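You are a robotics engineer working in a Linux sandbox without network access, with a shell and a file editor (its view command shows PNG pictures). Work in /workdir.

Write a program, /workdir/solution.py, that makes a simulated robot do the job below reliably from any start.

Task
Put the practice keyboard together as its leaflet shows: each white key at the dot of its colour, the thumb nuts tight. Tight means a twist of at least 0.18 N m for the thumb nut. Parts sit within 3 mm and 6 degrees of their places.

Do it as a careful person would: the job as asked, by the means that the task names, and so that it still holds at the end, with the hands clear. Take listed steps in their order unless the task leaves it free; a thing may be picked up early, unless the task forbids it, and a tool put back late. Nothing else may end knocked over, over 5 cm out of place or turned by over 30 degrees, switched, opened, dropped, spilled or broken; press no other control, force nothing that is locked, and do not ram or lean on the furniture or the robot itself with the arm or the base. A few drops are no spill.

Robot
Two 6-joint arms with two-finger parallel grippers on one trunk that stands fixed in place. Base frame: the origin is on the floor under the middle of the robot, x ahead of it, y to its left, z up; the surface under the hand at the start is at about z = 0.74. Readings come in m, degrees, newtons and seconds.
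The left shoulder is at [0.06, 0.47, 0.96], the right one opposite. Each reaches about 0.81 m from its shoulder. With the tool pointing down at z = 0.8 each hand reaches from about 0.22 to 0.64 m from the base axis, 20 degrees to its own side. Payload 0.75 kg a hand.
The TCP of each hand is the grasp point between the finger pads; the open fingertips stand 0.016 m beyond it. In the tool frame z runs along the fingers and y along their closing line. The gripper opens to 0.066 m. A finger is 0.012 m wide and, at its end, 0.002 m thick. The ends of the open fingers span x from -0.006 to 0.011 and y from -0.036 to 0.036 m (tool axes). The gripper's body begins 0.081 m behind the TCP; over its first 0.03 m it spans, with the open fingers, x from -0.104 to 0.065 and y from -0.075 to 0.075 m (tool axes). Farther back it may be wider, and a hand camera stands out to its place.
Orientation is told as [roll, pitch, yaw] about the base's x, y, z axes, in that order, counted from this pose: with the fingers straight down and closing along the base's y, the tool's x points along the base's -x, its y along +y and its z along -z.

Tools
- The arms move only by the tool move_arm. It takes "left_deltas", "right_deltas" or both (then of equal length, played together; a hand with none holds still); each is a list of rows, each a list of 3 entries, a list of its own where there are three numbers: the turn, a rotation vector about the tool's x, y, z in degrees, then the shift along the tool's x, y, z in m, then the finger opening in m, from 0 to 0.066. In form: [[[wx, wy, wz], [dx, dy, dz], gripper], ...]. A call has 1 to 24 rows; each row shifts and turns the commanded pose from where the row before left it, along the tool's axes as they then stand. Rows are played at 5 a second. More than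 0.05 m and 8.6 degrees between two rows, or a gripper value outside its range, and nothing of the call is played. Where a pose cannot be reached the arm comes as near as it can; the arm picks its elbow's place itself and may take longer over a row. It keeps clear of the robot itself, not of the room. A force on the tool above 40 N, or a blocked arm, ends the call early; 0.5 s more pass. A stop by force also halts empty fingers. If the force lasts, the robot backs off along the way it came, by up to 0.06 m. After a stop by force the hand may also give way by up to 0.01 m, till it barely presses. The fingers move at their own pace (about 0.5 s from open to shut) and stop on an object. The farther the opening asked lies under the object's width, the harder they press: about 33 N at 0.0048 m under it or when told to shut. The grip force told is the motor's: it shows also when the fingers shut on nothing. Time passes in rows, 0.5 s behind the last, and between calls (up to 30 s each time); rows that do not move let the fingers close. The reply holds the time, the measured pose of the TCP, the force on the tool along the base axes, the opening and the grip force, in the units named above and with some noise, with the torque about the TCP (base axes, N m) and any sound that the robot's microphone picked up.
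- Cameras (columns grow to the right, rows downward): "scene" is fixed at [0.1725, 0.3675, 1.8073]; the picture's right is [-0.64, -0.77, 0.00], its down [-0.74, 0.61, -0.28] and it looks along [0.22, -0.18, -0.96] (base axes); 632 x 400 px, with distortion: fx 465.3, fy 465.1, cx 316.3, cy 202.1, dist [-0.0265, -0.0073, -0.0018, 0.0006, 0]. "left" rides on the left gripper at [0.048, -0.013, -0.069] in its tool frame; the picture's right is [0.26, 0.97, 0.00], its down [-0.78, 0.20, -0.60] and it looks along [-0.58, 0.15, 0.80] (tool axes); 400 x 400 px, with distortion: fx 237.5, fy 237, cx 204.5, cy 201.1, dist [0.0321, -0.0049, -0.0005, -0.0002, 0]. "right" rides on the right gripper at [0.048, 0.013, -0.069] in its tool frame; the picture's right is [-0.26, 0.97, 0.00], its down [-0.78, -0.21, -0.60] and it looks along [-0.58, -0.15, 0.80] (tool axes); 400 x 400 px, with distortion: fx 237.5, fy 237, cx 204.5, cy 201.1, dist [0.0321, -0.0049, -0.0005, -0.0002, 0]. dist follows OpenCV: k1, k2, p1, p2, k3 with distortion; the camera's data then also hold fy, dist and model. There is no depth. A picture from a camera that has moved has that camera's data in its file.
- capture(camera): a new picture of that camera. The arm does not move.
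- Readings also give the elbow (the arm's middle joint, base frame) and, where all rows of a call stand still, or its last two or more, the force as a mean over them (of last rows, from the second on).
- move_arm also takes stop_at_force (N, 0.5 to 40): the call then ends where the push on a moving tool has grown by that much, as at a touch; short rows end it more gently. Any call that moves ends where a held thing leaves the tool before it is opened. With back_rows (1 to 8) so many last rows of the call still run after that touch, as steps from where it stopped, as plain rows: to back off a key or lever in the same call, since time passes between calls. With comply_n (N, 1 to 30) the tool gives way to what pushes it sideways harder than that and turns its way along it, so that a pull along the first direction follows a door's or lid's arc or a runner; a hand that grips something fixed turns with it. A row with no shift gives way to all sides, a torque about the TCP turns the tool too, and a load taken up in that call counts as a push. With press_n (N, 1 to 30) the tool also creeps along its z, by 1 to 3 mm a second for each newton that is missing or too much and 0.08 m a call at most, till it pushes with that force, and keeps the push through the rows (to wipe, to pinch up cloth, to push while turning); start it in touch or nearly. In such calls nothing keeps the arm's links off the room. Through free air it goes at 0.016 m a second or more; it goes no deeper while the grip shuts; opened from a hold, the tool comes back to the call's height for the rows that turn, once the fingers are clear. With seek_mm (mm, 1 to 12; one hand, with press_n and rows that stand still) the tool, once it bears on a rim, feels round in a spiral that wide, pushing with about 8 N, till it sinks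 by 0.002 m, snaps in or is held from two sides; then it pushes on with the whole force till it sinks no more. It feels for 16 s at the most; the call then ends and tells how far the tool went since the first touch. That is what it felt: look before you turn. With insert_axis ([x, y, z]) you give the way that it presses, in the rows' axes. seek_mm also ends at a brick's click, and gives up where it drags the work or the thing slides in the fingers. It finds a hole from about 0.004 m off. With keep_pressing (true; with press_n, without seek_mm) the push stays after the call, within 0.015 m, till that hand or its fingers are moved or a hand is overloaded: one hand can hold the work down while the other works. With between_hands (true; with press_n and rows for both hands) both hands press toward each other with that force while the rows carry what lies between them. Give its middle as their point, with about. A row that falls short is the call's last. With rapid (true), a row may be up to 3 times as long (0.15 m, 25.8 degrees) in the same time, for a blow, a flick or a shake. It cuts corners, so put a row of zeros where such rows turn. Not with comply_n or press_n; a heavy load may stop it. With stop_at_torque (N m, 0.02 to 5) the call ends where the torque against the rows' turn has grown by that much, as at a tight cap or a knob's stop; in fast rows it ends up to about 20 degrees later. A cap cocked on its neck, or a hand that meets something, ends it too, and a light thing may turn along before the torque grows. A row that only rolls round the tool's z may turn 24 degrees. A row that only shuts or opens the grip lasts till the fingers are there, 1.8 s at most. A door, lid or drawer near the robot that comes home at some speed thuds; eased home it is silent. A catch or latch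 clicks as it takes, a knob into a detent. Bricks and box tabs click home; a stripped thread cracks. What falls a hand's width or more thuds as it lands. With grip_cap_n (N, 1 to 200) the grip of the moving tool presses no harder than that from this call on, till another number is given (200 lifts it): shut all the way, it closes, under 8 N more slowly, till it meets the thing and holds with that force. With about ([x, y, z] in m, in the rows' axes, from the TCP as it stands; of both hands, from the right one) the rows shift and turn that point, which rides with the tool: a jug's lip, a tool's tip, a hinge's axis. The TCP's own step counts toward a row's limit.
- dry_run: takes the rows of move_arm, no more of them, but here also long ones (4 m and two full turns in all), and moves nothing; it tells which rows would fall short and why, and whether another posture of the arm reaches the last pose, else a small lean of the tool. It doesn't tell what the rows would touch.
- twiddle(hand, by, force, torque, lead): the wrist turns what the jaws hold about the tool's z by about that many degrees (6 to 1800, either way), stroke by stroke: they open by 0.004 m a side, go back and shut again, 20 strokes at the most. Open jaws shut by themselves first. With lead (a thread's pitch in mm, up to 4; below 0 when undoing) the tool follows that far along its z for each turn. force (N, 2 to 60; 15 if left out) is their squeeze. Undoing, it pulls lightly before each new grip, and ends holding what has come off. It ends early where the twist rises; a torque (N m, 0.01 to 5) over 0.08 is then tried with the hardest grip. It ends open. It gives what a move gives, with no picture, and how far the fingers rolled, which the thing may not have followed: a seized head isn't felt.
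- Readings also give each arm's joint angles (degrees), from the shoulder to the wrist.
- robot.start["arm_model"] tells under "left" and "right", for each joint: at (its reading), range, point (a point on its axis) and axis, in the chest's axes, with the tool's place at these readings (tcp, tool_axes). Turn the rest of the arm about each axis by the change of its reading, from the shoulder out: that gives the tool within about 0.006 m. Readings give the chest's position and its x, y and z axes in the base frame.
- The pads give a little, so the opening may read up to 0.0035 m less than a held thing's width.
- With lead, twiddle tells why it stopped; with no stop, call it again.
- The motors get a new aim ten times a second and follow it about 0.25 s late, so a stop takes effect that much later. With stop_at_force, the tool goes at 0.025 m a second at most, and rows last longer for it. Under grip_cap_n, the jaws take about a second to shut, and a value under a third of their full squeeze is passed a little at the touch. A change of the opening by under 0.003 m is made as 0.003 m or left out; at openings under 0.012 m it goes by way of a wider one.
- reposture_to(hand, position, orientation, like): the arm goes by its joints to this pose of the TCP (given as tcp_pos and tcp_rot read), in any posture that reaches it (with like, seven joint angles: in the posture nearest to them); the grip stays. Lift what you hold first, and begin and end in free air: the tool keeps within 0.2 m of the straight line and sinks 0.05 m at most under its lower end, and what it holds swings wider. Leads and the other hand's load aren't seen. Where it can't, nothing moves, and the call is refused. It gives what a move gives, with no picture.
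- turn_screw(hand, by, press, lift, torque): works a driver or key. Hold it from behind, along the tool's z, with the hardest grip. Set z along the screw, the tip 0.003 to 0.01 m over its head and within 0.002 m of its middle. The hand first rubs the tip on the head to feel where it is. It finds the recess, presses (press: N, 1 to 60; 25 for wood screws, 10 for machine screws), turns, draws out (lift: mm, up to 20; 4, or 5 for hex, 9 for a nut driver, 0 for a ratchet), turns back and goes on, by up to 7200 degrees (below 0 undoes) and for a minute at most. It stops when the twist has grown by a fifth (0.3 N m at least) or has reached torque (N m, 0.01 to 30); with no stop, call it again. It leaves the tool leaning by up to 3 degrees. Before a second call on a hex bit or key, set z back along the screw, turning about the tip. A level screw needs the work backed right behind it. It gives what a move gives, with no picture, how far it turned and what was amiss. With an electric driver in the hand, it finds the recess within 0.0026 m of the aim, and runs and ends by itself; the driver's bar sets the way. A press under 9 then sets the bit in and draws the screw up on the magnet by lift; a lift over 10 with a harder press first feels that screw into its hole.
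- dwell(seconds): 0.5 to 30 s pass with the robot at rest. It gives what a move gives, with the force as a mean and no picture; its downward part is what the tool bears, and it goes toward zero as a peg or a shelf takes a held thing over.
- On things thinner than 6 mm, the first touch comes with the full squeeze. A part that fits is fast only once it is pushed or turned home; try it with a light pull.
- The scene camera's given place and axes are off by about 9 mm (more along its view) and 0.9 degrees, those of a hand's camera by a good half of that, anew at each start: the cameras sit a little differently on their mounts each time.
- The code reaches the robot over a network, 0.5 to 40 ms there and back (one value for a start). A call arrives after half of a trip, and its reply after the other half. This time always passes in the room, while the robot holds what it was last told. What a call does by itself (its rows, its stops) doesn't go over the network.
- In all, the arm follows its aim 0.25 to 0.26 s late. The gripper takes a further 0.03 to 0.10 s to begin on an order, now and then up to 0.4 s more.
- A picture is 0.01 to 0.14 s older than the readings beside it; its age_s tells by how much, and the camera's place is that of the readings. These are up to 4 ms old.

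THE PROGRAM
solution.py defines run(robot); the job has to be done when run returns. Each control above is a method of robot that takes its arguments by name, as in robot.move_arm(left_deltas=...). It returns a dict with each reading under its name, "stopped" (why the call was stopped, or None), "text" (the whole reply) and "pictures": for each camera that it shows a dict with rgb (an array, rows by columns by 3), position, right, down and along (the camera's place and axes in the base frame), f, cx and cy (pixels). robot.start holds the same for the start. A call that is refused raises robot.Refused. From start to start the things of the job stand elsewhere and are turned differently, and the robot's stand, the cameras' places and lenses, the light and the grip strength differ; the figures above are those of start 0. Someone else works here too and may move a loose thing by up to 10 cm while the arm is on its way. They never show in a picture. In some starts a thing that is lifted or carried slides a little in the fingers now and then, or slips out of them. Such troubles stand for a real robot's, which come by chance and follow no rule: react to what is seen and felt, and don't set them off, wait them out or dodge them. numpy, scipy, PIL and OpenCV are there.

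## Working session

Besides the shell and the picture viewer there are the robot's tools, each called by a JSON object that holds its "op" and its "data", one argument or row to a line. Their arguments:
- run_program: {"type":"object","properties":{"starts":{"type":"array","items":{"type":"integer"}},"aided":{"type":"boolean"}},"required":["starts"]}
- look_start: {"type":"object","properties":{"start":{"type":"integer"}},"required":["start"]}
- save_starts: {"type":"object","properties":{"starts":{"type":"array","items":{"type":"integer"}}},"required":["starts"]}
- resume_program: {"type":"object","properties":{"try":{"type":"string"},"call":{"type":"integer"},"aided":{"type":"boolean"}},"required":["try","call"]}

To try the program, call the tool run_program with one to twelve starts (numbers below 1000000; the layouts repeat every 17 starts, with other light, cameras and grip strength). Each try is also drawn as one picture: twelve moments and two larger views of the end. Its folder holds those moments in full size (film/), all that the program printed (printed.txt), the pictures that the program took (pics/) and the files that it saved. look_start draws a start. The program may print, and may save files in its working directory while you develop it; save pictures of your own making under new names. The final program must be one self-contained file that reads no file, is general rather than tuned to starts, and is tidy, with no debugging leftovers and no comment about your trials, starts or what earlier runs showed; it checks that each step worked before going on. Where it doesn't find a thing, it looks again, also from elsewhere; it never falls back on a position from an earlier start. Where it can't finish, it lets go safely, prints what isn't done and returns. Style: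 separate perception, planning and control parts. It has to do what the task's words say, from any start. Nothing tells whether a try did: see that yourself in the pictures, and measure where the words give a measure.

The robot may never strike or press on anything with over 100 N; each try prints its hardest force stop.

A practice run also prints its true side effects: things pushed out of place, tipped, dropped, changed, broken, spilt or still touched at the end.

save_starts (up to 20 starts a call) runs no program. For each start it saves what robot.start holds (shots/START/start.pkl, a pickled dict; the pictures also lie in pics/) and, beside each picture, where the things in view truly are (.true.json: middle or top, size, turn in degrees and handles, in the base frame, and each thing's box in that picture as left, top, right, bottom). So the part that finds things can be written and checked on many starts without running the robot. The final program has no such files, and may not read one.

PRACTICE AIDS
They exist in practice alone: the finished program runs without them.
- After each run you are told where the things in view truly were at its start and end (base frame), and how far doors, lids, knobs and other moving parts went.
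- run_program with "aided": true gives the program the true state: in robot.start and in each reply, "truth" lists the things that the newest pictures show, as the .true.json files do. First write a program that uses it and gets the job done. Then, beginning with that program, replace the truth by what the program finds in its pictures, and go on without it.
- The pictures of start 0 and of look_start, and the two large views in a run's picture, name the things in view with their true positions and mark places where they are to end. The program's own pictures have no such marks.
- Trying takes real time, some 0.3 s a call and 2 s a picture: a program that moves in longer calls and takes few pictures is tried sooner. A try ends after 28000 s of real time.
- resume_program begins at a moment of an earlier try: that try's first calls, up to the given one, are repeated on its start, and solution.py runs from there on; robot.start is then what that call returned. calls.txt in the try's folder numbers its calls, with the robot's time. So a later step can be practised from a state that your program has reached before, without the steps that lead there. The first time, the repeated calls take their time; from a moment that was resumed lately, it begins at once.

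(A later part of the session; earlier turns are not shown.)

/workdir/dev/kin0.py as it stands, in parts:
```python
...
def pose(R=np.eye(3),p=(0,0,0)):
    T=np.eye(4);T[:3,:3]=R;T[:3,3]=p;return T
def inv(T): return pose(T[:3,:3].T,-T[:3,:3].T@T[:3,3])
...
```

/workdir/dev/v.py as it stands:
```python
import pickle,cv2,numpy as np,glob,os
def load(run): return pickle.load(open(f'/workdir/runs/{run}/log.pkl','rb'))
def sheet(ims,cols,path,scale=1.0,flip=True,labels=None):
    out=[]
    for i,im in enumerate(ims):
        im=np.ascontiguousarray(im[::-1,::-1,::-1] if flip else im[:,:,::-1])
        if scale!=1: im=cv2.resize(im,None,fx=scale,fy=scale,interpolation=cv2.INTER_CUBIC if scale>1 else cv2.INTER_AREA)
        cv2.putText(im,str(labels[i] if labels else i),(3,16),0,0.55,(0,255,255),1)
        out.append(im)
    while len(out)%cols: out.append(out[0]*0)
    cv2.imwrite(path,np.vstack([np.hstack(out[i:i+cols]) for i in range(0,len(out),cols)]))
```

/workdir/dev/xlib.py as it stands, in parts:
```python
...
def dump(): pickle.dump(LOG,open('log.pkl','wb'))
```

View /workdir/pics/a.png

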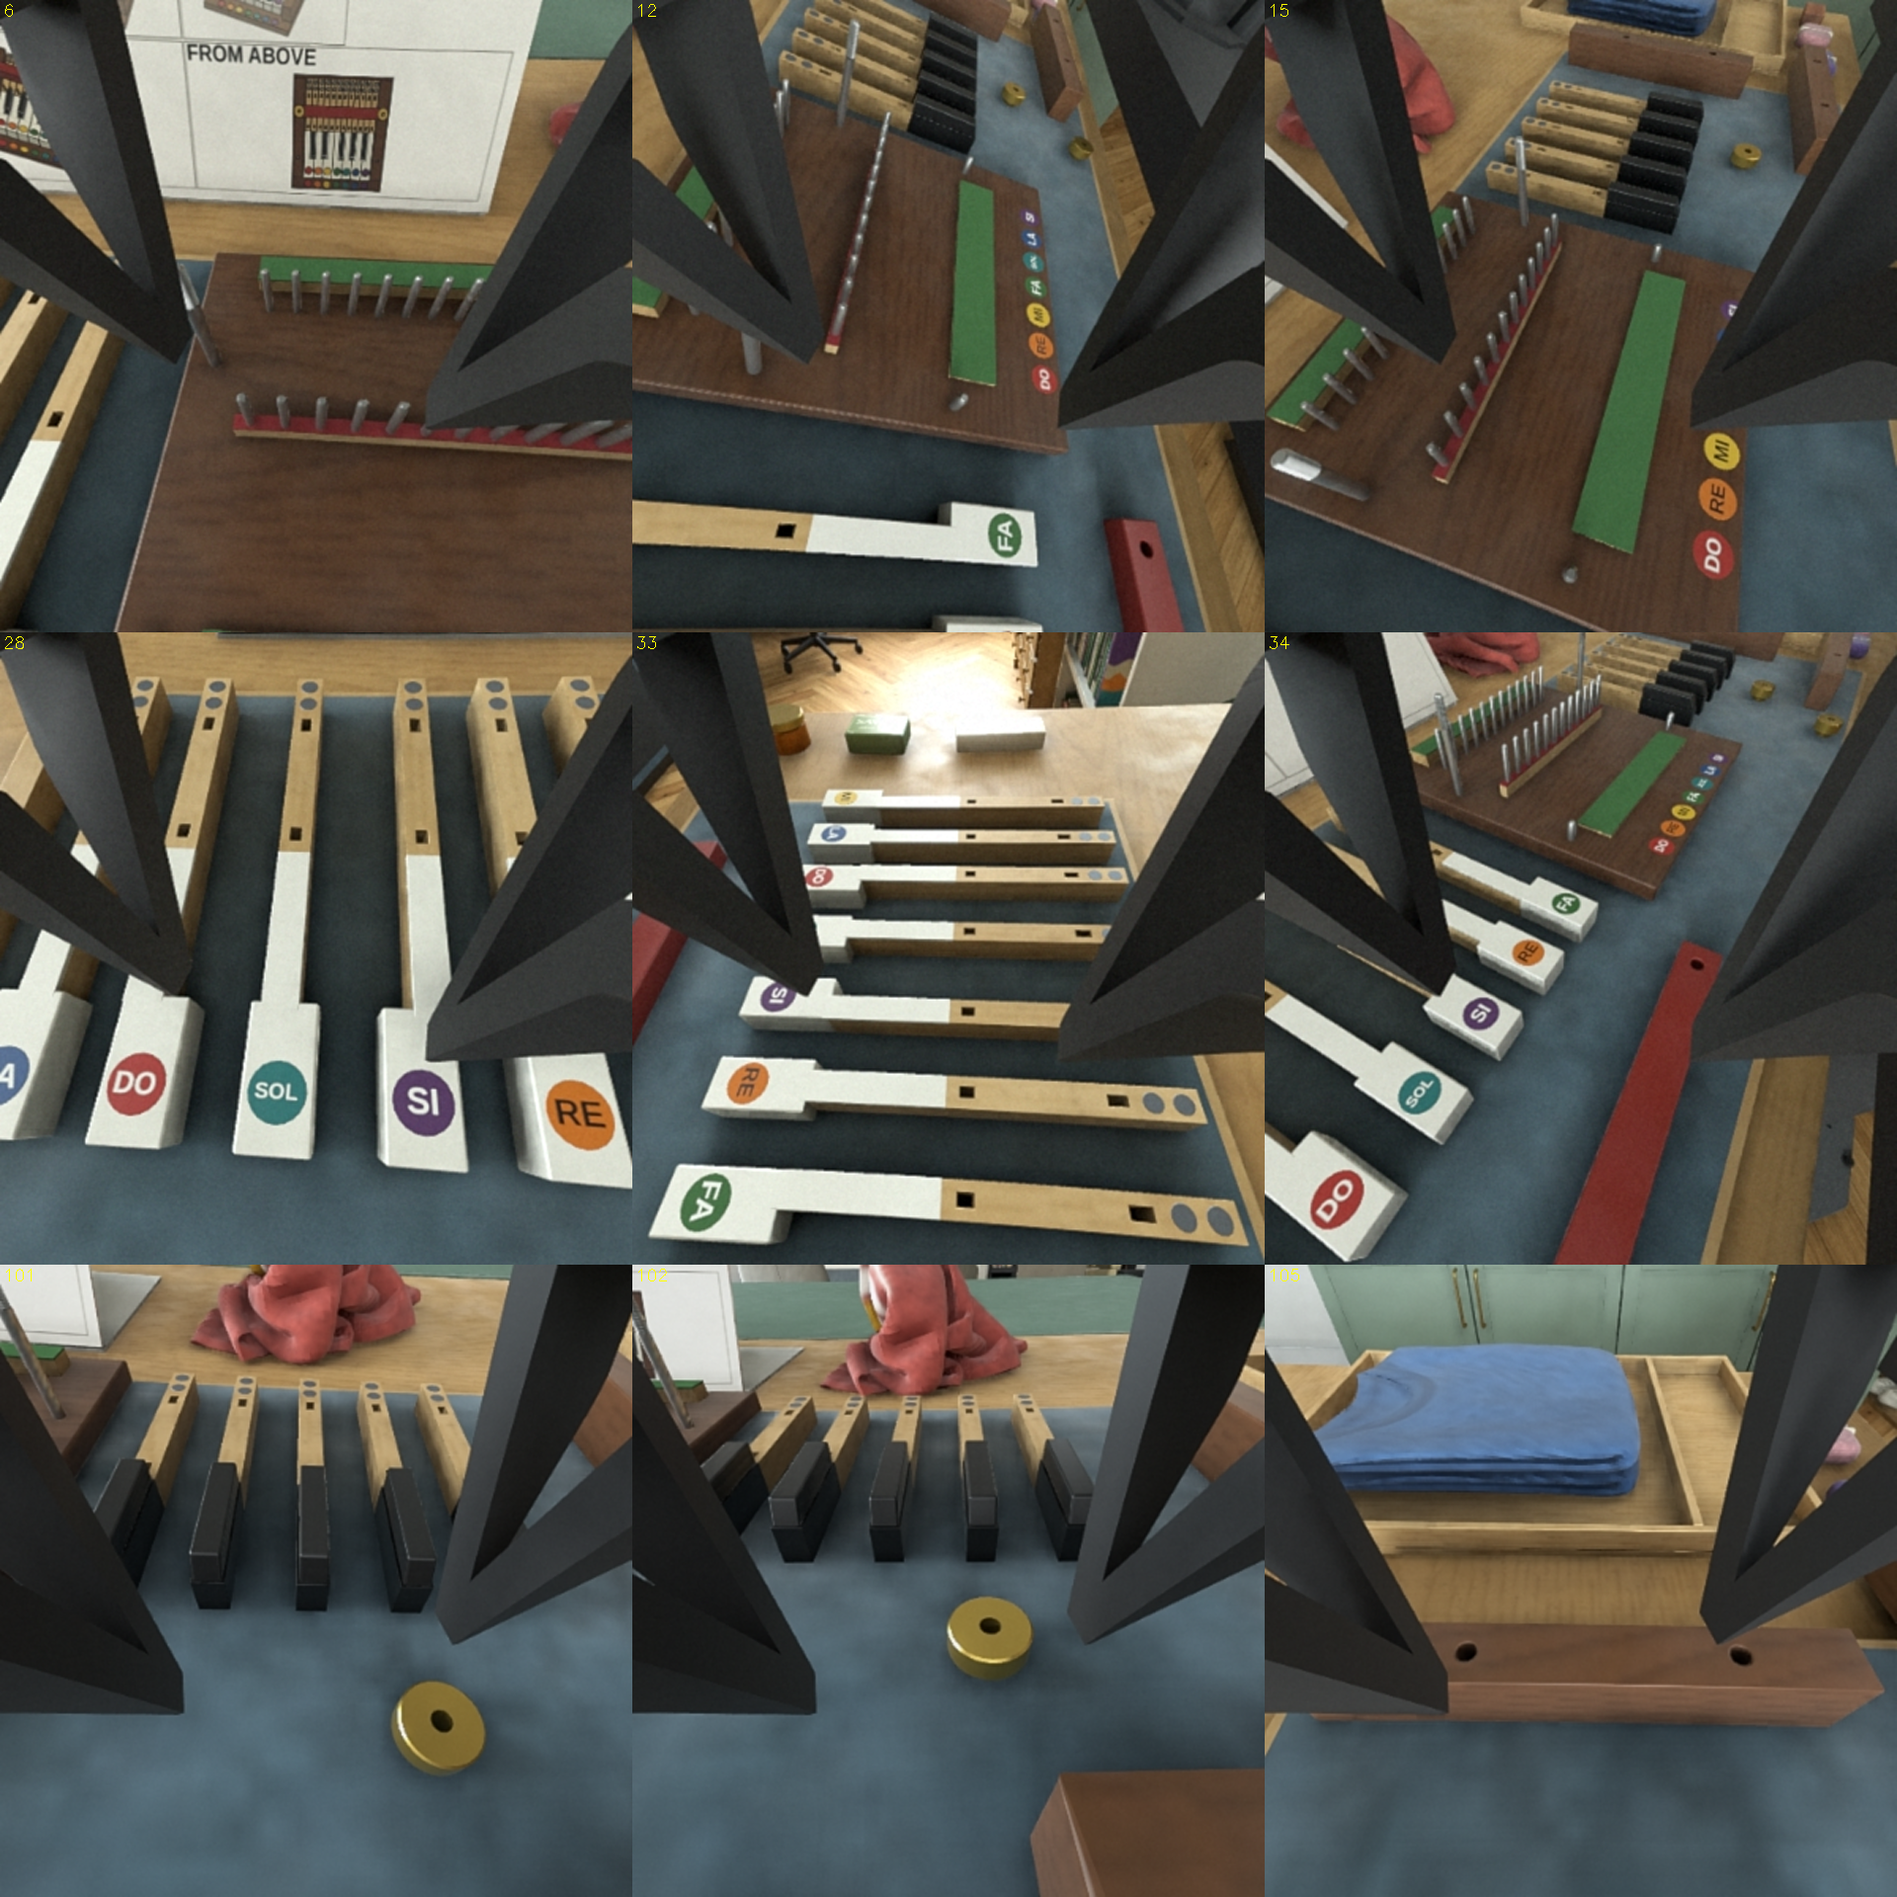

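```bash
cd /workdir && cat > dev/ba0.py <<'E'
import sys; sys.path.insert(0,'dev')
from v import *; from kin0 import *
from scipy.optimize import least_squares
np.set_printoptions(precision=1,suppress=True,linewidth=200)
C=[e for e in load('004_start5') if e['kind']=='cap']
obs={12:dict(bFL=(1080,452),bFR=(1050,191),fBL=(962,381),fFL=(1008,388),fBR=(972,183),fFR=(1003,190),DO=(1057,383),RE=(1053,349),SI=(1042,219),dLt=(967,409),dLb=(975,402),dRt=(982,160),dRb=(978,174),railL=(842,350),sRt=(864,22),sRb=(851,126),p11=(898,116),faFL=(1050,573),faFR=(1047,519),faHR=(963,510),faWL=(816,559),faWR=(823,521),faH=(795,537),faD=(1017,541),n1=(1027,92),n2=(1096,146)),
15:dict(fBL=(1592,537),fFL=(1652,559),fBR=(1667,275),fFR=(1705,283),DO=(1734,561),RE=(1738,505),dLt=(1588,582),dRt=(1678,250),dRb=(1675,264),sLt=(1295,465),sLb=(1380,499),sRt=(1538,141),sRb=(1543,227),railL=(1457,480),p0=(1449,453),p11=(1573,218),g0t=(1321,411),g0b=(1352,433),kBL=(1283,421),kFL=(1314,431),n1=(1768,153)),
34:dict(bFL=(1677,893),bFR=(1763,753),fBL=(1597,835),fFL=(1631,845),fBR=(1686,741),fFR=(1707,745),sLt=(1457,704),sLb=(1477,803),dLt=(1591,832),dLb=(1591,848),DO=(1681,855),SI=(1740,767),p0=(1524,756),railL=(1522,797),faFL=(1597,940),faFR=(1617,915),faHR=(1558,888),faD=(1585,914),reD=(1547,964),siD=(1498,1026),solD=(1437,1105),doD=(1353,1214)),
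6:dict(bBL=(220,256),kBL=(264,261),kFL=(262,281),g0t=(267,274),g0b=(271,315),sLb=(216,368),p0=(244,401),railL=(238,428),faH=(56,424),faWL=(29,445),faWR=(58,447)),
33:dict(faFL=(687,1179),faFR=(657,1251),faHR=(781,1256),faWL=(952,1192),faWR=(952,1235),faH=(977,1215),faD=(714,1217),faS=(1156,1229),faBL=(1242,1213),faBR=(1264,1260),faL1=(1198,1233),faL2=(1236,1235),reD=(757,1095),siD=(787,1008),doD=(828,887),solH=(981,942),solS=(1096,944),siH=(979,1023),doH=(981,884),doS=(1084,885),doL1=(1107,886),doL2=(1129,886)),
28:dict(doD=(137,1097),solD=(280,1105),siD=(428,1116),reD=(587,1128),solH=(299,843),solS=(310,734),siH=(426,846),doH=(186,840),doS=(211,732),doL1=(216,711),doL2=(220,695),solFL=(236,1167),solFR=(317,1172),solBL=(301,688),solBR=(327,688),solHL=(256,1014),solHR=(323,1017))}
known=dict(bFL=(-122,112,None),bFR=(-122,-112,None),bBL=(122,112,None),faFL=(-95,166,18),faFR=(-95,144,18),faBL=(115,None,18),faBR=(115,None,18),solFL=(-95,295,18),solFR=(-95,273,18),solBL=(115,None,18),solBR=(115,None,18))
names=sorted({n for o in obs.values() for n in o})
for n in names:
    if n not in known and n[:2] in('fa','so','si','do','re'): known[n]=(None,None,18)
cams={};X0={}
for i,o in obs.items():
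    p=C[i]['d']['pictures']['left'];T=pose(Rot.from_matrix(np.c_[p['right'],p['down'],p['along']]).as_matrix(),(p['position']-[0.43,0.1,0.749])*1e3);cams[i]=T
    K=np.array([[p['f'],0,p['cx']],[0,p['fy'],p['cy']],[0,0,1]])
    for n,(x,y) in o.items():
        uv=399-((np.array([x%640,y%640])+.5)/1.6-.5); o[n]=cv2.undistortPoints(uv[None,None],K,p['dist'])[0,0]
        d=T[:3,:3]@np.r_[o[n],1];X0[n]=T[:3,3]+d*(20-T[2,3])/d[2]
def res(x):
    P=dict(zip(names,x[6*len(obs):].reshape(-1,3)));r=[]
    for k,(i,o) in enumerate(obs.items()):
        R=Rot.from_rotvec(x[6*k:6*k+3],degrees=True).as_matrix()@cams[i][:3,:3];t=cams[i][:3,3]+x[6*k+3:6*k+6]
        for n,u in o.items(): c=R.T@(P[n]-t); r+=list((c[:2]/c[2]-u)*237)
    for n,v in known.items(): r+=[(P[n][a]-v[a])*2 for a in range(3) if v[a] is not None]
    return np.array(r)
s=least_squares(res,np.r_[np.zeros(6*len(obs)),np.ravel([X0[n] for n in names])],loss='soft_l1')
print(np.std(s.fun));print(s.x[:36].reshape(-1,6))
print('; '.join(f'{n} {p}' for n,p in zip(names,s.x[36:].reshape(-1,3))))
pickle.dump({i:pose(Rot.from_rotvec(s.x[6*k:6*k+3],degrees=True).as_matrix()@cams[i][:3,:3],cams[i][:3,3]+s.x[6*k+3:6*k+6]) for k,i in enumerate(obs)},open('dev/cams0.pkl','wb'))
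E
python3 dev/ba0.py
```

```text
0.5989877145755677
[[ 0.6  1.1  2.4 -1.2  0.9  9.5]
 [ 0.6  1.1  3.1 -4.   1.8  6.9]
 [ 0.   1.6  3.9 -4.3 -0.1  5.3]
 [ 0.4 -0.9  4.4 -2.3 -2.1  1.3]
 [-0.7  2.   3.1  6.5  4.   6.1]
 [ 0.2  2.2  3.7  5.4 -3.3  6.1]]
DO [-109.6   70.9   18.6]; RE [-109.8   47.4   17.7]; SI [-110.7  -70.    18.7]; bBL [122.  112.   20.7]; bFL [-121.7  111.3   20.6]; bFR [-122.1 -111.9   16.3]; dLb [-55.4  92.8  18.4]; dLt [-50.4  98.2  28. ]; dRb [-52.3 -90.4  24.1]; dRt [-51.5 -94.3  33.9]; doD [-78.5 328.2  17.9]; doH [ 19.6 332.4  18. ]; doL1 [ 97.6 332.2  18. ]; doL2 [110.4 332.2  17.9]; doS [ 83.5 332.5  18. ]; fBL [-47.7  81.8  18.8]; fBR [-49.6 -83.5  19.8]; fFL [-75.   81.6  20.7]; fFR [-74.2 -81.2  23.8]; faBL [114.6 165.6  17.8]; faBR [115.3 152.4  18.2]; faD [-78.8 154.6  18.1]; faFL [-95.  166.2  17.9]; faFR [-95.3 144.2  18. ]; faH [ 18.8 159.1  18. ]; faHR [-51.  144.3  18. ]; faL1 [ 96.5 158.5  18. ]; faL2 [109.3 158.8  18. ]; faS [ 82.3 158.7  18. ]; faWL [  9.4 165.7  17.9]; faWR [  9.6 153.   18.1]; g0b [79.1 76.  23.5]; g0t [78.8 75.4 52.9]; kBL [104.5  82.2  35.8]; kFL [89.3 81.3 35.3]; n1 [-107.9 -259.7   18.1]; n2 [-256.9 -335.2  -45.1]; p0 [17.7 74.4 54.2]; p11 [ 16.9 -76.8  54.8]; railL [18.5 80.5 26.7]; reD [-78.7 198.2  18.1]; sLb [49.6 97.7 19.7]; sLt [47.9 97.4 87.4]; sRb [ 46.2 -93.2  24.7]; sRt [ 47.3 -99.5  87.2]; siD [-78.6 241.4  18. ]; siH [ 19.1 236.2  18. ]; solBL [115.  292.2  18. ]; solBR [115.  279.4  18. ]; solD [-78.4 284.5  18. ]; solFL [-95.1 295.2  18. ]; solFR [-94.9 272.8  18. ]; solH [ 19.7 286.2  18. ]; solHL [-51.2 295.1  18. ]; solHR [-51.1 273.1  18. ]; solS [ 83.  285.9  18. ]
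```

```bash
mkdir -p /workdir/src && cd /workdir && cat > src/10_space.py <<'E'
# ======================================================================
# Rigid motions (4 x 4 matrices; millimetres and radians)
# ======================================================================

DEG = np.pi / 180
UP = np.array([0.0, 0.0, 1.0])


def pose(rotation=None, position=(0, 0, 0)):
    matrix = np.eye(4)
    if rotation is not None:
        matrix[:3, :3] = rotation
    matrix[:3, 3] = position
    return matrix


def shift(x=0.0, y=0.0, z=0.0):
    return pose(position=(x, y, z))


def turn_x(angle):
    c, s = math.cos(angle), math.sin(angle)
    return np.array([[1, 0, 0, 0], [0, c, -s, 0], [0, s, c, 0], [0, 0, 0, 1.0]])


def turn_y(angle):
    c, s = math.cos(angle), math.sin(angle)
    return np.array([[c, 0, s, 0], [0, 1, 0, 0], [-s, 0, c, 0], [0, 0, 0, 1.0]])


def turn_z(angle):
    c, s = math.cos(angle), math.sin(angle)
    return np.array([[c, -s, 0, 0], [s, c, 0, 0], [0, 0, 1, 0], [0, 0, 0, 1.0]])


def inverse(frame):
    return pose(frame[:3, :3].T, -frame[:3, :3].T @ frame[:3, 3])


def apply(frame, points):
    return np.asarray(points) @ frame[:3, :3].T + frame[:3, 3]


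def from_twist(twist):
    """The motion given by three shifts and a rotation vector."""
    return pose(cv2.Rodrigues(np.asarray(twist[3:], float))[0], twist[:3])


def to_twist(frame):
    return np.r_[frame[:3, 3], Rotation.from_matrix(frame[:3, :3]).as_rotvec()]


def blend(start, end, share):
    return start @ from_twist(share * to_twist(inverse(start) @ end))


def heading(frame):
    return math.atan2(frame[1, 0], frame[0, 0])


def wrap(angle):
    return (angle + np.pi) % (2 * np.pi) - np.pi


def unit(vectors):
    return vectors / (np.linalg.norm(vectors, axis=-1, keepdims=True) + 1e-12)


E
cat > src/20_shapes.py <<'E'
# ======================================================================
# The kit: what each part looks like and where it belongs
# ======================================================================

BOX, ROD, BALL = range(3)
MATERIAL = {name: index for index, name in enumerate(LOOKS)}


def box(material, x, y, z):
    return BOX, MATERIAL[material], (x[0], y[0], z[0]), (x[1], y[1], z[1])


def rod(material, x, y, radius, z):
    return ROD, MATERIAL[material], (x - radius, y - radius, z[0]), (x + radius, y + radius, z[1])


def pin(material, x, y, radius, z):
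    """An upright rod with a round top."""
    ball = (BALL,) + rod(material, x, y, radius, (z[1] - 2 * radius, z[1]))[1:]
    return [rod(material, x, y, radius, (z[0], z[1] - radius)), ball]


def around(middle, width):
    return middle - width / 2, middle + width / 2


class Shape:
    """A union of boxes, upright rods and balls, with points along its outlines."""

    def __init__(self, solids):
        self.kind, self.material, self.low, self.high = (np.array(column) for column in zip(*solids))
        self.bounds = np.array([self.low.min(0), self.high.max(0)], float)
        rows = np.array([(index, *row) for index in range(len(solids)) for row in self._outline(index)])
        self.edge_solid, self.edge_rank = rows[:, 0].astype(int), rows[:, 1].astype(int)
        self.edge_point, self.edge_step, self.edge_radius = rows[:, 2:5], rows[:, 5:8], rows[:, 8]

    def _outline(self, index, spacing=1.2):
        """Yields (rank on its edge, point, step to the next, radius of a rounded limb)."""
        low, high, kind = self.low[index], self.high[index], self.kind[index]
        size, middle = high - low, (low + high) / 2

        def line(start, axis, radius=0.0):
            count = int(size[axis] / spacing)
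            step = np.eye(3)[axis] * size[axis] / max(count, 1)
            for k in range(count if count > 1 else 0):
                yield (k - count // 2, *(start + (k + 0.5) * step), *step, radius)

        if kind == BOX:
            for axis, a, b in itertools.product(range(3), (0, 1), (0, 1)):
                yield from line(low + np.roll((0, a, b), axis) * size, axis)
        elif kind == ROD:
            radius = size[0] / 2
            count = 8 * int(np.ceil(2 * np.pi * radius / spacing / 8))
            for z, k in itertools.product((low[2], high[2]), range(count)):
                c, s = radius * math.cos(2 * np.pi * k / count), radius * math.sin(2 * np.pi * k / count)
                yield k, middle[0] + c, middle[1] + s, z, -2 * np.pi * s / count, 2 * np.pi * c / count, 0, 0
            for side in (-1, 1):
                yield from line(np.r_[middle[:2], low[2]], 2, side * radius)
        else:
            for step, side in itertools.product(((4, 0, 0), (0, 4, 0), (3, 3, 0), (3, -3, 0)), (-1, 1)):
                yield (0, *middle, *step, side * size[0] / 2)

    def cast(self, origin, rays):
        """For rays from one origin: distance to the first hit (inf for none), its solid and its face."""
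        distance = np.full(len(rays), np.inf)
        solid, face = np.zeros(len(rays), int), np.zeros(len(rays), int)
        rays = np.where(np.abs(rays) < 1e-7, 1e-7, rays)
        ends = (self.bounds - origin)[:, None] / rays
        near = np.flatnonzero(ends.min(0).max(1) <= ends.max(0).min(1))
        if not len(near):
            return distance, solid, face
        d = rays[near].T[:, :, None]
        a, b = (self.low - origin).T[:, None] / d, (self.high - origin).T[:, None] / d
        enter, leave = np.minimum(a, b), np.maximum(a, b)
        curved = np.flatnonzero(self.kind != BOX)
        if len(curved):
            axes = np.ones((len(curved), 3))
            axes[:, 2] = self.kind[curved] == BALL
            centre = ((self.low[curved] + self.high[curved]) / 2 - origin) * axes
            radius = (self.high[curved, 0] - self.low[curved, 0]) / 2
            square, mixed = rays[near] ** 2 @ axes.T, rays[near] @ centre.T
            spare = mixed ** 2 - square * ((centre ** 2).sum(1) - radius ** 2)
            root = np.where(spare > 0, np.sqrt(np.abs(spare)), -1.0)
            enter[:2, :, curved], leave[:2, :, curved] = (mixed - root) / square, (mixed + root) / square
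        first = enter.max(0)
        first[(first > leave.min(0)) | (first < 0)] = np.inf
        best, rows = first.argmin(1), np.arange(len(near))
        distance[near], solid[near], face[near] = first[rows, best], best, enter[:, rows, best].argmax(0)
        return distance, solid, face


E
cat > src/40_fit.py <<'E'
# ======================================================================
# Perception: fitting known shapes to the edges in a picture
# ======================================================================

TINT_MEAN = np.array([look[:3] for look in LOOKS.values()])
TINT_SPREAD = np.array([look[3:] for look in LOOKS.values()])


def tint(rgb):
    """Log brightness, red over green and blue over green."""
    logs = np.log(rgb + np.float32(8))
    red, green, blue = logs[..., 0], logs[..., 1], logs[..., 2]
    return np.stack([(red + green + blue) / 3, red - green, blue - green], -1)


class View:
    """One picture, the place of its camera and the pixels that the fingers leave free."""

    def __init__(self, picture, camera=None):
        self.rgb = np.asarray(picture["rgb"], np.float32)
        self.focal = np.array([picture["f"], picture.get("fy", picture["f"])], float)
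        self.centre = np.array([picture["cx"], picture["cy"]], float)
        self.distortion = np.array(picture.get("dist", np.zeros(5)), float)
        self.pose = self.told_pose(picture) if camera is None else camera
        self.free = np.ones(self.rgb.shape[:2], np.uint8)

    @staticmethod
    def told_pose(picture):
        axes = np.column_stack([picture["right"], picture["down"], picture["along"]])
        return pose(Rotation.from_matrix(axes).as_matrix(), 1000 * np.asarray(picture["position"]))

    def project(self, points):
        local = apply(inverse(self.pose), points)
        flat = np.clip(local[..., :2] / np.maximum(local[..., 2:], 1e-3), -1.8, 1.8)
        x, y = flat[..., 0], flat[..., 1]
        k1, k2, p1, p2, _ = self.distortion
        r2 = np.minimum(x * x + y * y, 2.0)
        gain = 1 + k1 * r2 + k2 * r2 * r2
        bent = [x * gain + 2 * p1 * x * y + p2 * (r2 + 2 * x * x), y * gain + p1 * (r2 + 2 * y * y) + 2 * p2 * x * y]
        return np.stack(bent, -1) * self.focal + self.centre

    def rays(self, pixels):
        flat = (np.asarray(pixels, float).reshape(-1, 1, 2) - self.centre) / self.focal
        flat = cv2.undistortPoints(flat, np.eye(3), self.distortion)[:, 0]
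        return unit(np.c_[flat, np.ones(len(flat))]) @ self.pose[:3, :3].T

    def shows(self, pixels):
        height, width = self.free.shape
        u, v = np.rint(pixels[..., 0]).astype(int), np.rint(pixels[..., 1]).astype(int)
        inside = (u > 1) & (v > 1) & (u < width - 2) & (v < height - 2)
        return inside & (self.free[np.clip(v, 0, height - 1), np.clip(u, 0, width - 1)] > 0)

    def colours(self, pixels):
        """Colours at a two-dimensional array of pixel places."""
        return cv2.remap(self.rgb, pixels.astype(np.float32), None, cv2.INTER_LINEAR, borderMode=cv2.BORDER_REPLICATE)


def first_hits(view, bodies, pixels):
    """What should be seen at these pixels: distance, body (-1 for none), solid, face and material."""
    rays = view.rays(pixels)
    distance = np.full(len(rays), np.inf)
    found = np.tile([-1, -1, -1, MATERIAL["anything"]], (len(rays), 1))
    for index, body in enumerate(bodies):
        reach, solid, face = body.shape.cast(apply(inverse(body.pose), view.pose[:3, 3]), rays @ body.pose[:3, :3])
        nearer = reach < distance
        distance[nearer] = reach[nearer]
        found[nearer] = np.c_[np.full(len(rays), index), solid, face, body.shape.material[solid]][nearer]
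    return (distance, *found.T)


class Edges:
    """The outline points of some bodies that a view should show, and the colour steps found near each."""

    def __init__(self, view, bodies, others, reach, spacing=5.0):
        self.view, self.bodies = view, bodies
        columns = zip(*(self._outline(index, spacing) for index in range(len(bodies))))
        self.body, self.solid, self.local, self.pixel, self.normal = (np.concatenate(column) for column in columns)
        self.sides = np.zeros((len(self.body), 2), int)
        if len(self.body):
            self._keep_visible(bodies + others)
        if len(self.body):
            self._find_steps(reach)

    def _outline(self, index, spacing):
        body, view = self.bodies[index], self.view
        shape, eye = body.shape, apply(inverse(body.pose), view.pose[:3, 3])
        local, limb = shape.edge_point.copy(), shape.edge_radius != 0
        local[limb] += shape.edge_radius[limb, None] * unit(np.cross(shape.edge_step[limb], local[limb] - eye))
        pixel = view.project(apply(body.pose, local))
        along = view.project(apply(body.pose, local + 0.1 * shape.edge_step)) - pixel
        stride = np.clip(np.rint(0.1 * spacing / (np.linalg.norm(along, axis=1) + 1e-6)), 1, 99).astype(int)
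        keep = view.shows(pixel) & (shape.edge_rank % stride == 0)
        normal = unit(along[keep]) @ np.array([[0.0, 1.0], [-1.0, 0.0]])
        return np.full(keep.sum(), index), shape.edge_solid[keep], local[keep], pixel[keep], normal

    def points(self):
        frames = np.array([body.pose for body in self.bodies])[self.body]
        return np.einsum("nij,nj->ni", frames[:, :3, :3], self.local) + frames[:, :3, 3]

    def _keep_visible(self, bodies):
        depth = np.linalg.norm(self.points() - self.view.pose[:3, 3], axis=1)
        probes = np.concatenate([self.pixel - 0.8 * self.normal, self.pixel + 0.8 * self.normal])
        distance, body, solid, face, material = (a.reshape(2, -1) for a in first_hits(self.view, bodies, probes))
        close = np.abs(distance - depth) < 0.6 + 0.012 * depth
        own = (body == self.body) & (solid == self.solid)
        hidden = (distance < depth) & ~close & ~own
        distinct = (material[0] != material[1]) | ((face[0] != face[1]) & (material[0] != MATERIAL["steel"]))
        keep = (own & close).any(0) & ~hidden.any(0) & distinct
        self.sides, self.faces = material.T, face.T
        for name in ("body", "solid", "local", "pixel", "normal", "sides", "faces"):
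            setattr(self, name, getattr(self, name)[keep])

    def _find_steps(self, reach, count=4):
        """Keeps the likeliest colour steps across each outline point: their offsets and how well they fit."""
        offsets = np.arange(-reach - 2, reach + 2.1, 0.5)
        line = self.pixel[:, None] + offsets[:, None] * self.normal[:, None]
        along = self.normal[:, None, ::-1] * (1, -1)
        profile = sum(self.view.colours(line + k * along) for k in (-1.2, 0, 1.2)) / 3
        slope = np.linalg.norm(profile[:, 5:-1] + profile[:, 4:-2] - profile[:, 2:-4] - profile[:, 1:-5], axis=2)
        before, here, after = slope[:, :-2], slope[:, 1:-1], slope[:, 2:]
        peak = (here > before) & (here >= after) & self.view.shows(line[:, 4:-4])
        place = offsets[4:-4] + 0.25 * (after - before) / np.maximum(2 * here - before - after, 1e-6)
        tints = tint(profile)
        first, second = tints[:, 1:-7], tints[:, 7:-1]
        mean, spread = TINT_MEAN[self.sides][:, :, None], TINT_SPREAD[self.sides][:, :, None]
        blur = 0.25 * np.abs(second - first)
        misfit = (((first - mean[:, 0]) / (spread[:, 0] + blur)) ** 2
                  + ((second - mean[:, 1]) / (spread[:, 1] + blur)) ** 2).sum(2)
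        wanted = mean[:, 1] - mean[:, 0]
        leeway = 0.6 * np.hypot(spread[:, 0], spread[:, 1]) + 0.2 * np.abs(wanted)
        misfit += (((second - first - 0.8 * wanted) / leeway) ** 2).sum(2)
        merit = peak * here ** 2 / (here ** 2 + 14.0 ** 2) / (1 + (misfit / 9) ** 3)
        best = np.argsort(-merit, axis=1)[:, :count]
        self.offset, self.merit = np.take_along_axis(place, best, 1), np.take_along_axis(merit, best, 1)
        self.offset[self.merit == 0] = 0

    def gaps(self, width):
        """How far each point is from the steps near it, and the belief that one of them is its own."""
        moved = ((self.view.project(self.points()) - self.pixel) * self.normal).sum(1)
        gap = self.offset - moved[:, None]
        weight = self.merit * np.exp(-0.5 * (gap / width) ** 2)
        total = weight.sum(1)
        return (weight * gap).sum(1) / (total + 1e-12), total / (total + 0.08)

    def gradients(self):
        """The change of each point's offset in pixels per millimetre that it moves."""
        local = apply(inverse(self.view.pose), self.points())
        flat = self.normal * self.view.focal / local[:, 2:]
        return np.c_[flat, -(flat * local[:, :2]).sum(1) / local[:, 2]] @ self.view.pose[:3, :3].T


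class Freedom:
    """Lets things (bodies or the view) move together, by about `spread` (mm, degrees) along a frame's axes."""

    def __init__(self, members, frame, spread):
        self.members, self.frame = members, frame.copy()
        self.spread = np.array(spread, float) * (1, 1, 1, DEG, DEG, DEG)
        self.moved, self.doubt = np.zeros(6), np.diag(self.spread ** 2)

    def slopes(self, edges, points, gradients):
        sign = np.array([(body in self.members) - (edges.view in self.members) for body in edges.bodies])[edges.body]
        pull = gradients @ self.frame[:3, :3] * sign[:, None]
        return np.c_[pull, np.cross(apply(inverse(self.frame), points), pull)]

    def move(self, twist):
        self.moved += twist
        motion = self.frame @ from_twist(twist) @ inverse(self.frame)
        for member in self.members:
            member.pose = motion @ member.pose


def fit_edges(view, bodies, freedoms, others=(), reaches=(8, 3), spacing=5.0):
    """Moves things so that their outlines meet the picture's edges.

    Returns for each body the share of its visible outline that was found, and that outline's number of points.
    """
    stiffness = 1 / np.concatenate([freedom.spread for freedom in freedoms]) ** 2
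    for reach in reaches:
        edges = Edges(view, list(bodies), list(others), reach, spacing)
        if len(edges.body) < 4:
            return {body: (0.0, 0) for body in bodies}
        for width in np.geomspace(reach / 2, max(0.6, reach / 8), 6):
            gap, belief = edges.gaps(width)
            points, gradients = edges.points(), edges.gradients()
            slopes = np.hstack([freedom.slopes(edges, points, gradients) for freedom in freedoms])
            weighted = slopes.T * (belief / width ** 2)
            doubt = np.linalg.inv(weighted @ slopes + np.diag(stiffness))
            steps = doubt @ (weighted @ gap - stiffness * np.concatenate([freedom.moved for freedom in freedoms]))
            for k, freedom in enumerate(freedoms):
                freedom.move(steps[6 * k:6 * k + 6])
                freedom.doubt = doubt[6 * k:6 * k + 6, 6 * k:6 * k + 6]
    view.edges = edges
    belief = edges.gaps(0.7)[1]
    counts = np.bincount(edges.body, minlength=len(bodies))
    shares = np.bincount(edges.body, belief, len(bodies)) / np.maximum(counts, 1)
    return {body: (shares[k], counts[k]) for k, body in enumerate(bodies)}


E
cat > src/00_head.py <<'E'
"""Puts the practice keyboard together: white keys, sharps, cheek blocks, key stop rail and thumb nuts."""

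import itertools
import math

import cv2
import numpy as np
from scipy.spatial.transform import Rotation

E
cat > dev/geo.py <<'E'
import os; os.environ['OPENBLAS_NUM_THREADS']='1'
import sys; sys.path.insert(0,'/workdir/dev')
from v import *
import kin0,json,time
def _t(r,g,b,s=(0.5,0.12,0.14)): l=np.log(np.array([r,g,b])+8.); return (l.mean(),l[0]-l[1],l[2]-l[1])+s
LOOKS=dict(anything=_t(80,85,85,(0.8,0.4,0.45)),walnut=_t(85,58,47),maple=_t(170,140,85),white=_t(190,192,186),black=_t(35,37,40),steel=_t(95,92,92,(0.6,.12,.12)),hole=_t(40,28,15,(.6,.25,.3)),felt=_t(62,112,55),crimson=_t(125,40,45),red=_t(130,45,45),brass=_t(140,120,45,(.5,.15,.3)),lead=_t(120,122,125),do=_t(185,60,60),re=_t(215,125,55),mi=_t(215,185,50),fa=_t(60,125,65),sol=_t(45,130,135),la=_t(50,80,160),si=_t(100,60,135))
for f in ('00_head','10_space','20_shapes','40_fit'): exec(open(f'/workdir/src/{f}.py').read())
np.set_printoptions(precision=2,suppress=True,linewidth=200)
NOTES_=['do','re','mi','fa','sol','la','si'];SL=[0,2,4,5,7,9,11]
G=dict(bh=20,bx=122,by=112,dotx=-110,dotr=9,wp=23.5,f0=-74,f1=-49,fy=82,fz=22,px=18,rw=6,ry=82,rz=28,rf=1,pp=13.708,pr=2,pz=53,gx=81,gz=53,gr=2,k0=90,k1=106,kz=30,ky=82,sx=48,sy=97,sr=3,sz=85,dx=-51,dy=97,dr=3,dz=32,
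 kh=18,hw=22,hl=44,tw=12.5,wl=104.5,wt=1.5,kd=16.4,kdr=8.5,hx=114.2,hxl=6,hyw=5.5,slx=178,sll=9,slw=5.5,l1=192,l2=204.5,lr=4,kl=210,ks=13.708,
 sl=164,sw=12.3,sb=62,st0=0.5,st1=61,stw=10.5,sh=29,shx=68.2,ssx=132,sl1=146,sl2=158.5,
 cl=210,cw=25,ch=36,c1=45,c2=144,cr=3.7,cr2=3.7,Rl=222,Rw=24,Rh=16,Rx=97,Rr=3.7,nr=12,nz0=6,nz=14,nc=7,nh=2.7)
if os.path.exists('/workdir/dev/G.json'): G.update(json.load(open('/workdir/dev/G.json')))
def solids(name,g):
    globals().update({'_'+k:v for k,v in g.items()}); e=0.03
    if name=='bed':
        s=[box('walnut',(-_bx,_bx),(-_by,_by),(0,_bh)),box('felt',(_f0,_f1),(-_fy,_fy),(_bh,_fz)),box('maple',around(_px,_rw),(-_ry,_ry),(_bh,_rz-_rf)),box('crimson',around(_px,_rw),(-_ry,_ry),(_rz-_rf,_rz)),box('maple',(_k0,_k1),(-_ky,_ky),(_bh,_kz-_rf)),box('felt',(_k0,_k1),(-_ky,_ky),(_kz-_rf,_kz))]
        s+=[rod(n,_dotx,(3-i)*_wp,_dotr,(_bh-3,_bh+e)) for i,n in enumerate(NOTES_)]
        for i in range(12): s+=pin('steel',_px,(5.5-i)*_pp,_pr,(_rz,_pz))+pin('steel',_gx,(5.5-i)*_pp,_gr,(_bh,_gz))
        for k in(-1,1): s+=[rod('steel',_sx,k*_sy,_sr,(_bh,_sz))]+pin('steel',_dx,k*_dy,_dr,(_bh,_dz))
        return s
    if name in NOTES_:
        i=NOTES_.index(name);y=(5.5-SL[i])*_ks-(3-i)*_wp;t=around(y,_tw)
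        return [box('white',(0,_hl),around(0,_hw),(0,_kh)),box('white',(_hl,_wl),t,(_kh-_wt,_kh)),box('maple',(_hl,_wl),t,(0,_kh-_wt)),box('maple',(_wl,_kl),t,(0,_kh)),rod(name,_kd,0,_kdr,(9,_kh+e)),box('hole',around(_hx,_hxl),around(y,_hyw),(-e,_kh+e)),box('hole',around(_slx,_sll),around(y,_slw),(-e,_kh+e)),rod('lead',_l1,y,_lr,(9,_kh+e)),rod('lead',_l2,y,_lr,(9,_kh+e))]
    if name=='sharp':
        t=around(0,_sw)
        return [box('black',(0,_sb),t,(0,_kh)),box('black',(_st0,_st1),around(0,_stw),(_kh,_sh)),box('maple',(_sb,_sl),t,(0,_kh)),box('hole',around(_shx,_hxl),around(0,_hyw),(-e,_kh+e)),box('hole',around(_ssx,_sll),around(0,_slw),(-e,_kh+e)),rod('lead',_sl1,0,_lr,(9,_kh+e)),rod('lead',_sl2,0,_lr,(9,_kh+e))]
    if name=='cheek': return [box('walnut',(0,_cl),around(0,_cw),(0,_ch)),rod('hole',_c1,0,_cr,(-e,_ch+e)),rod('hole',_c2,0,_cr2,(-e,_ch+e))]
    if name=='rail': return [box('red',around(0,_Rl),around(0,_Rw),(0,_Rh))]+[rod('hole',k*_Rx,0,_Rr,(-e,_Rh+e)) for k in(-1,1)]
    if name=='nut': return [rod('brass',0,0,_nr,(_nz0,_nz)),rod('brass',0,0,_nc,(0,_nz0)),rod('hole',0,0,_nh,(-e,_nz+e))]
class B:
    def __init__(s,name,T): s.name=name;s.pose=T;s.shape=Shape(solids(name,G))
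def world():
    W=[B('bed',shift(430,100,749))]+[B(n,shift(335,y,749)) for n,y in zip(NOTES_,(427,298,513,255,384,470,341))]+[B('sharp',shift(371,-52-39*i,749)) for i in range(5)]
    W+=[B('cheek',shift(335,-309,749)),B('cheek',shift(265,-279,749)@turn_z(92*DEG)@shift(-105)),B('rail',shift(262,352,749)@turn_z(93*DEG)),B('nut',shift(242,-118,749)),B('nut',shift(320,-160,749))]
    return W
def openmask(side):
    m=np.ones((400,400),np.uint8)
    for P in ([(0,0),(95,0),(145,235),(120,255),(0,185)],[(400,0),(365,0),(250,235),(245,295),(400,285)]): cv2.fillPoly(m,[np.array(P)],0)
    m=m[::-1,::-1] if side=='left' else m[::-1]
    return np.ascontiguousarray(m)
def overlay(view,z=3):
    im=cv2.resize(view.rgb.astype(np.uint8),None,fx=z,fy=z,interpolation=cv2.INTER_CUBIC);E=view.edges;g,b=E.gaps(0.7)
    for p,w in zip(view.project(E.points()),b): cv2.circle(im,tuple(np.rint(((p+.5)*z-.5)*4).astype(int)),5,(0,255,0) if w>.5 else (255,0,255),-1,cv2.LINE_AA,2)
    return im
E
cat > dev/t1.py <<'E'
from geo import *
C=[e for e in load('004_start5') if e['kind']=='cap'];W=world()
c0=pickle.load(open('dev/cams0.pkl','rb'));ims=[]
for i in (6,12,15,33):
    v=View(C[i]['d']['pictures']['left'],shift(430,100,749)@c0[i]);v.free=openmask('left');t=time.time()
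    f=Freedom([v],v.pose,[5,5,5,2,2,2]);r=fit_edges(v,W,[f],reaches=(8,4,3));print(i,time.time()-t,f.moved,[(b.name,round(float(s),2),int(n)) for b,(s,n) in r.items() if n>30]);ims.append(overlay(v,2))
sheet(ims,2,'pics/a.png')
E
python3 dev/t1.py
```

```text
6 0.1345512866973877 [ 1.83  9.5   1.9   0.07 -0.    0.02] [('bed', 0.69, 403), ('fa', 0.79, 145)]
12 0.24720335006713867 [ 0.67 -2.92 -0.6  -0.    0.   -0.01] [('bed', 0.48, 452), ('re', 0.65, 56), ('fa', 0.79, 198), ('sharp', 0.64, 97), ('sharp', 0.65, 83), ('sharp', 0.64, 71), ('sharp', 0.62, 72), ('sharp', 0.59, 49), ('cheek', 0.87, 69), ('rail', 0.59, 58)]
15 0.23143482208251953 [ 6.16  0.83  1.2   0.01 -0.02 -0.02] [('bed', 0.62, 734), ('sharp', 0.8, 101), ('sharp', 0.74, 84), ('sharp', 0.81, 76), ('sharp', 0.77, 76), ('sharp', 0.83, 71), ('cheek', 0.83, 86)]
33 0.11728286743164062 [-1.91  0.97  2.52  0.    0.01 -0.01] [('do', 0.79, 148), ('re', 0.82, 280), ('mi', 0.67, 167), ('fa', 0.69, 306), ('sol', 0.82, 119), ('la', 0.76, 165), ('si', 0.74, 146)]
```

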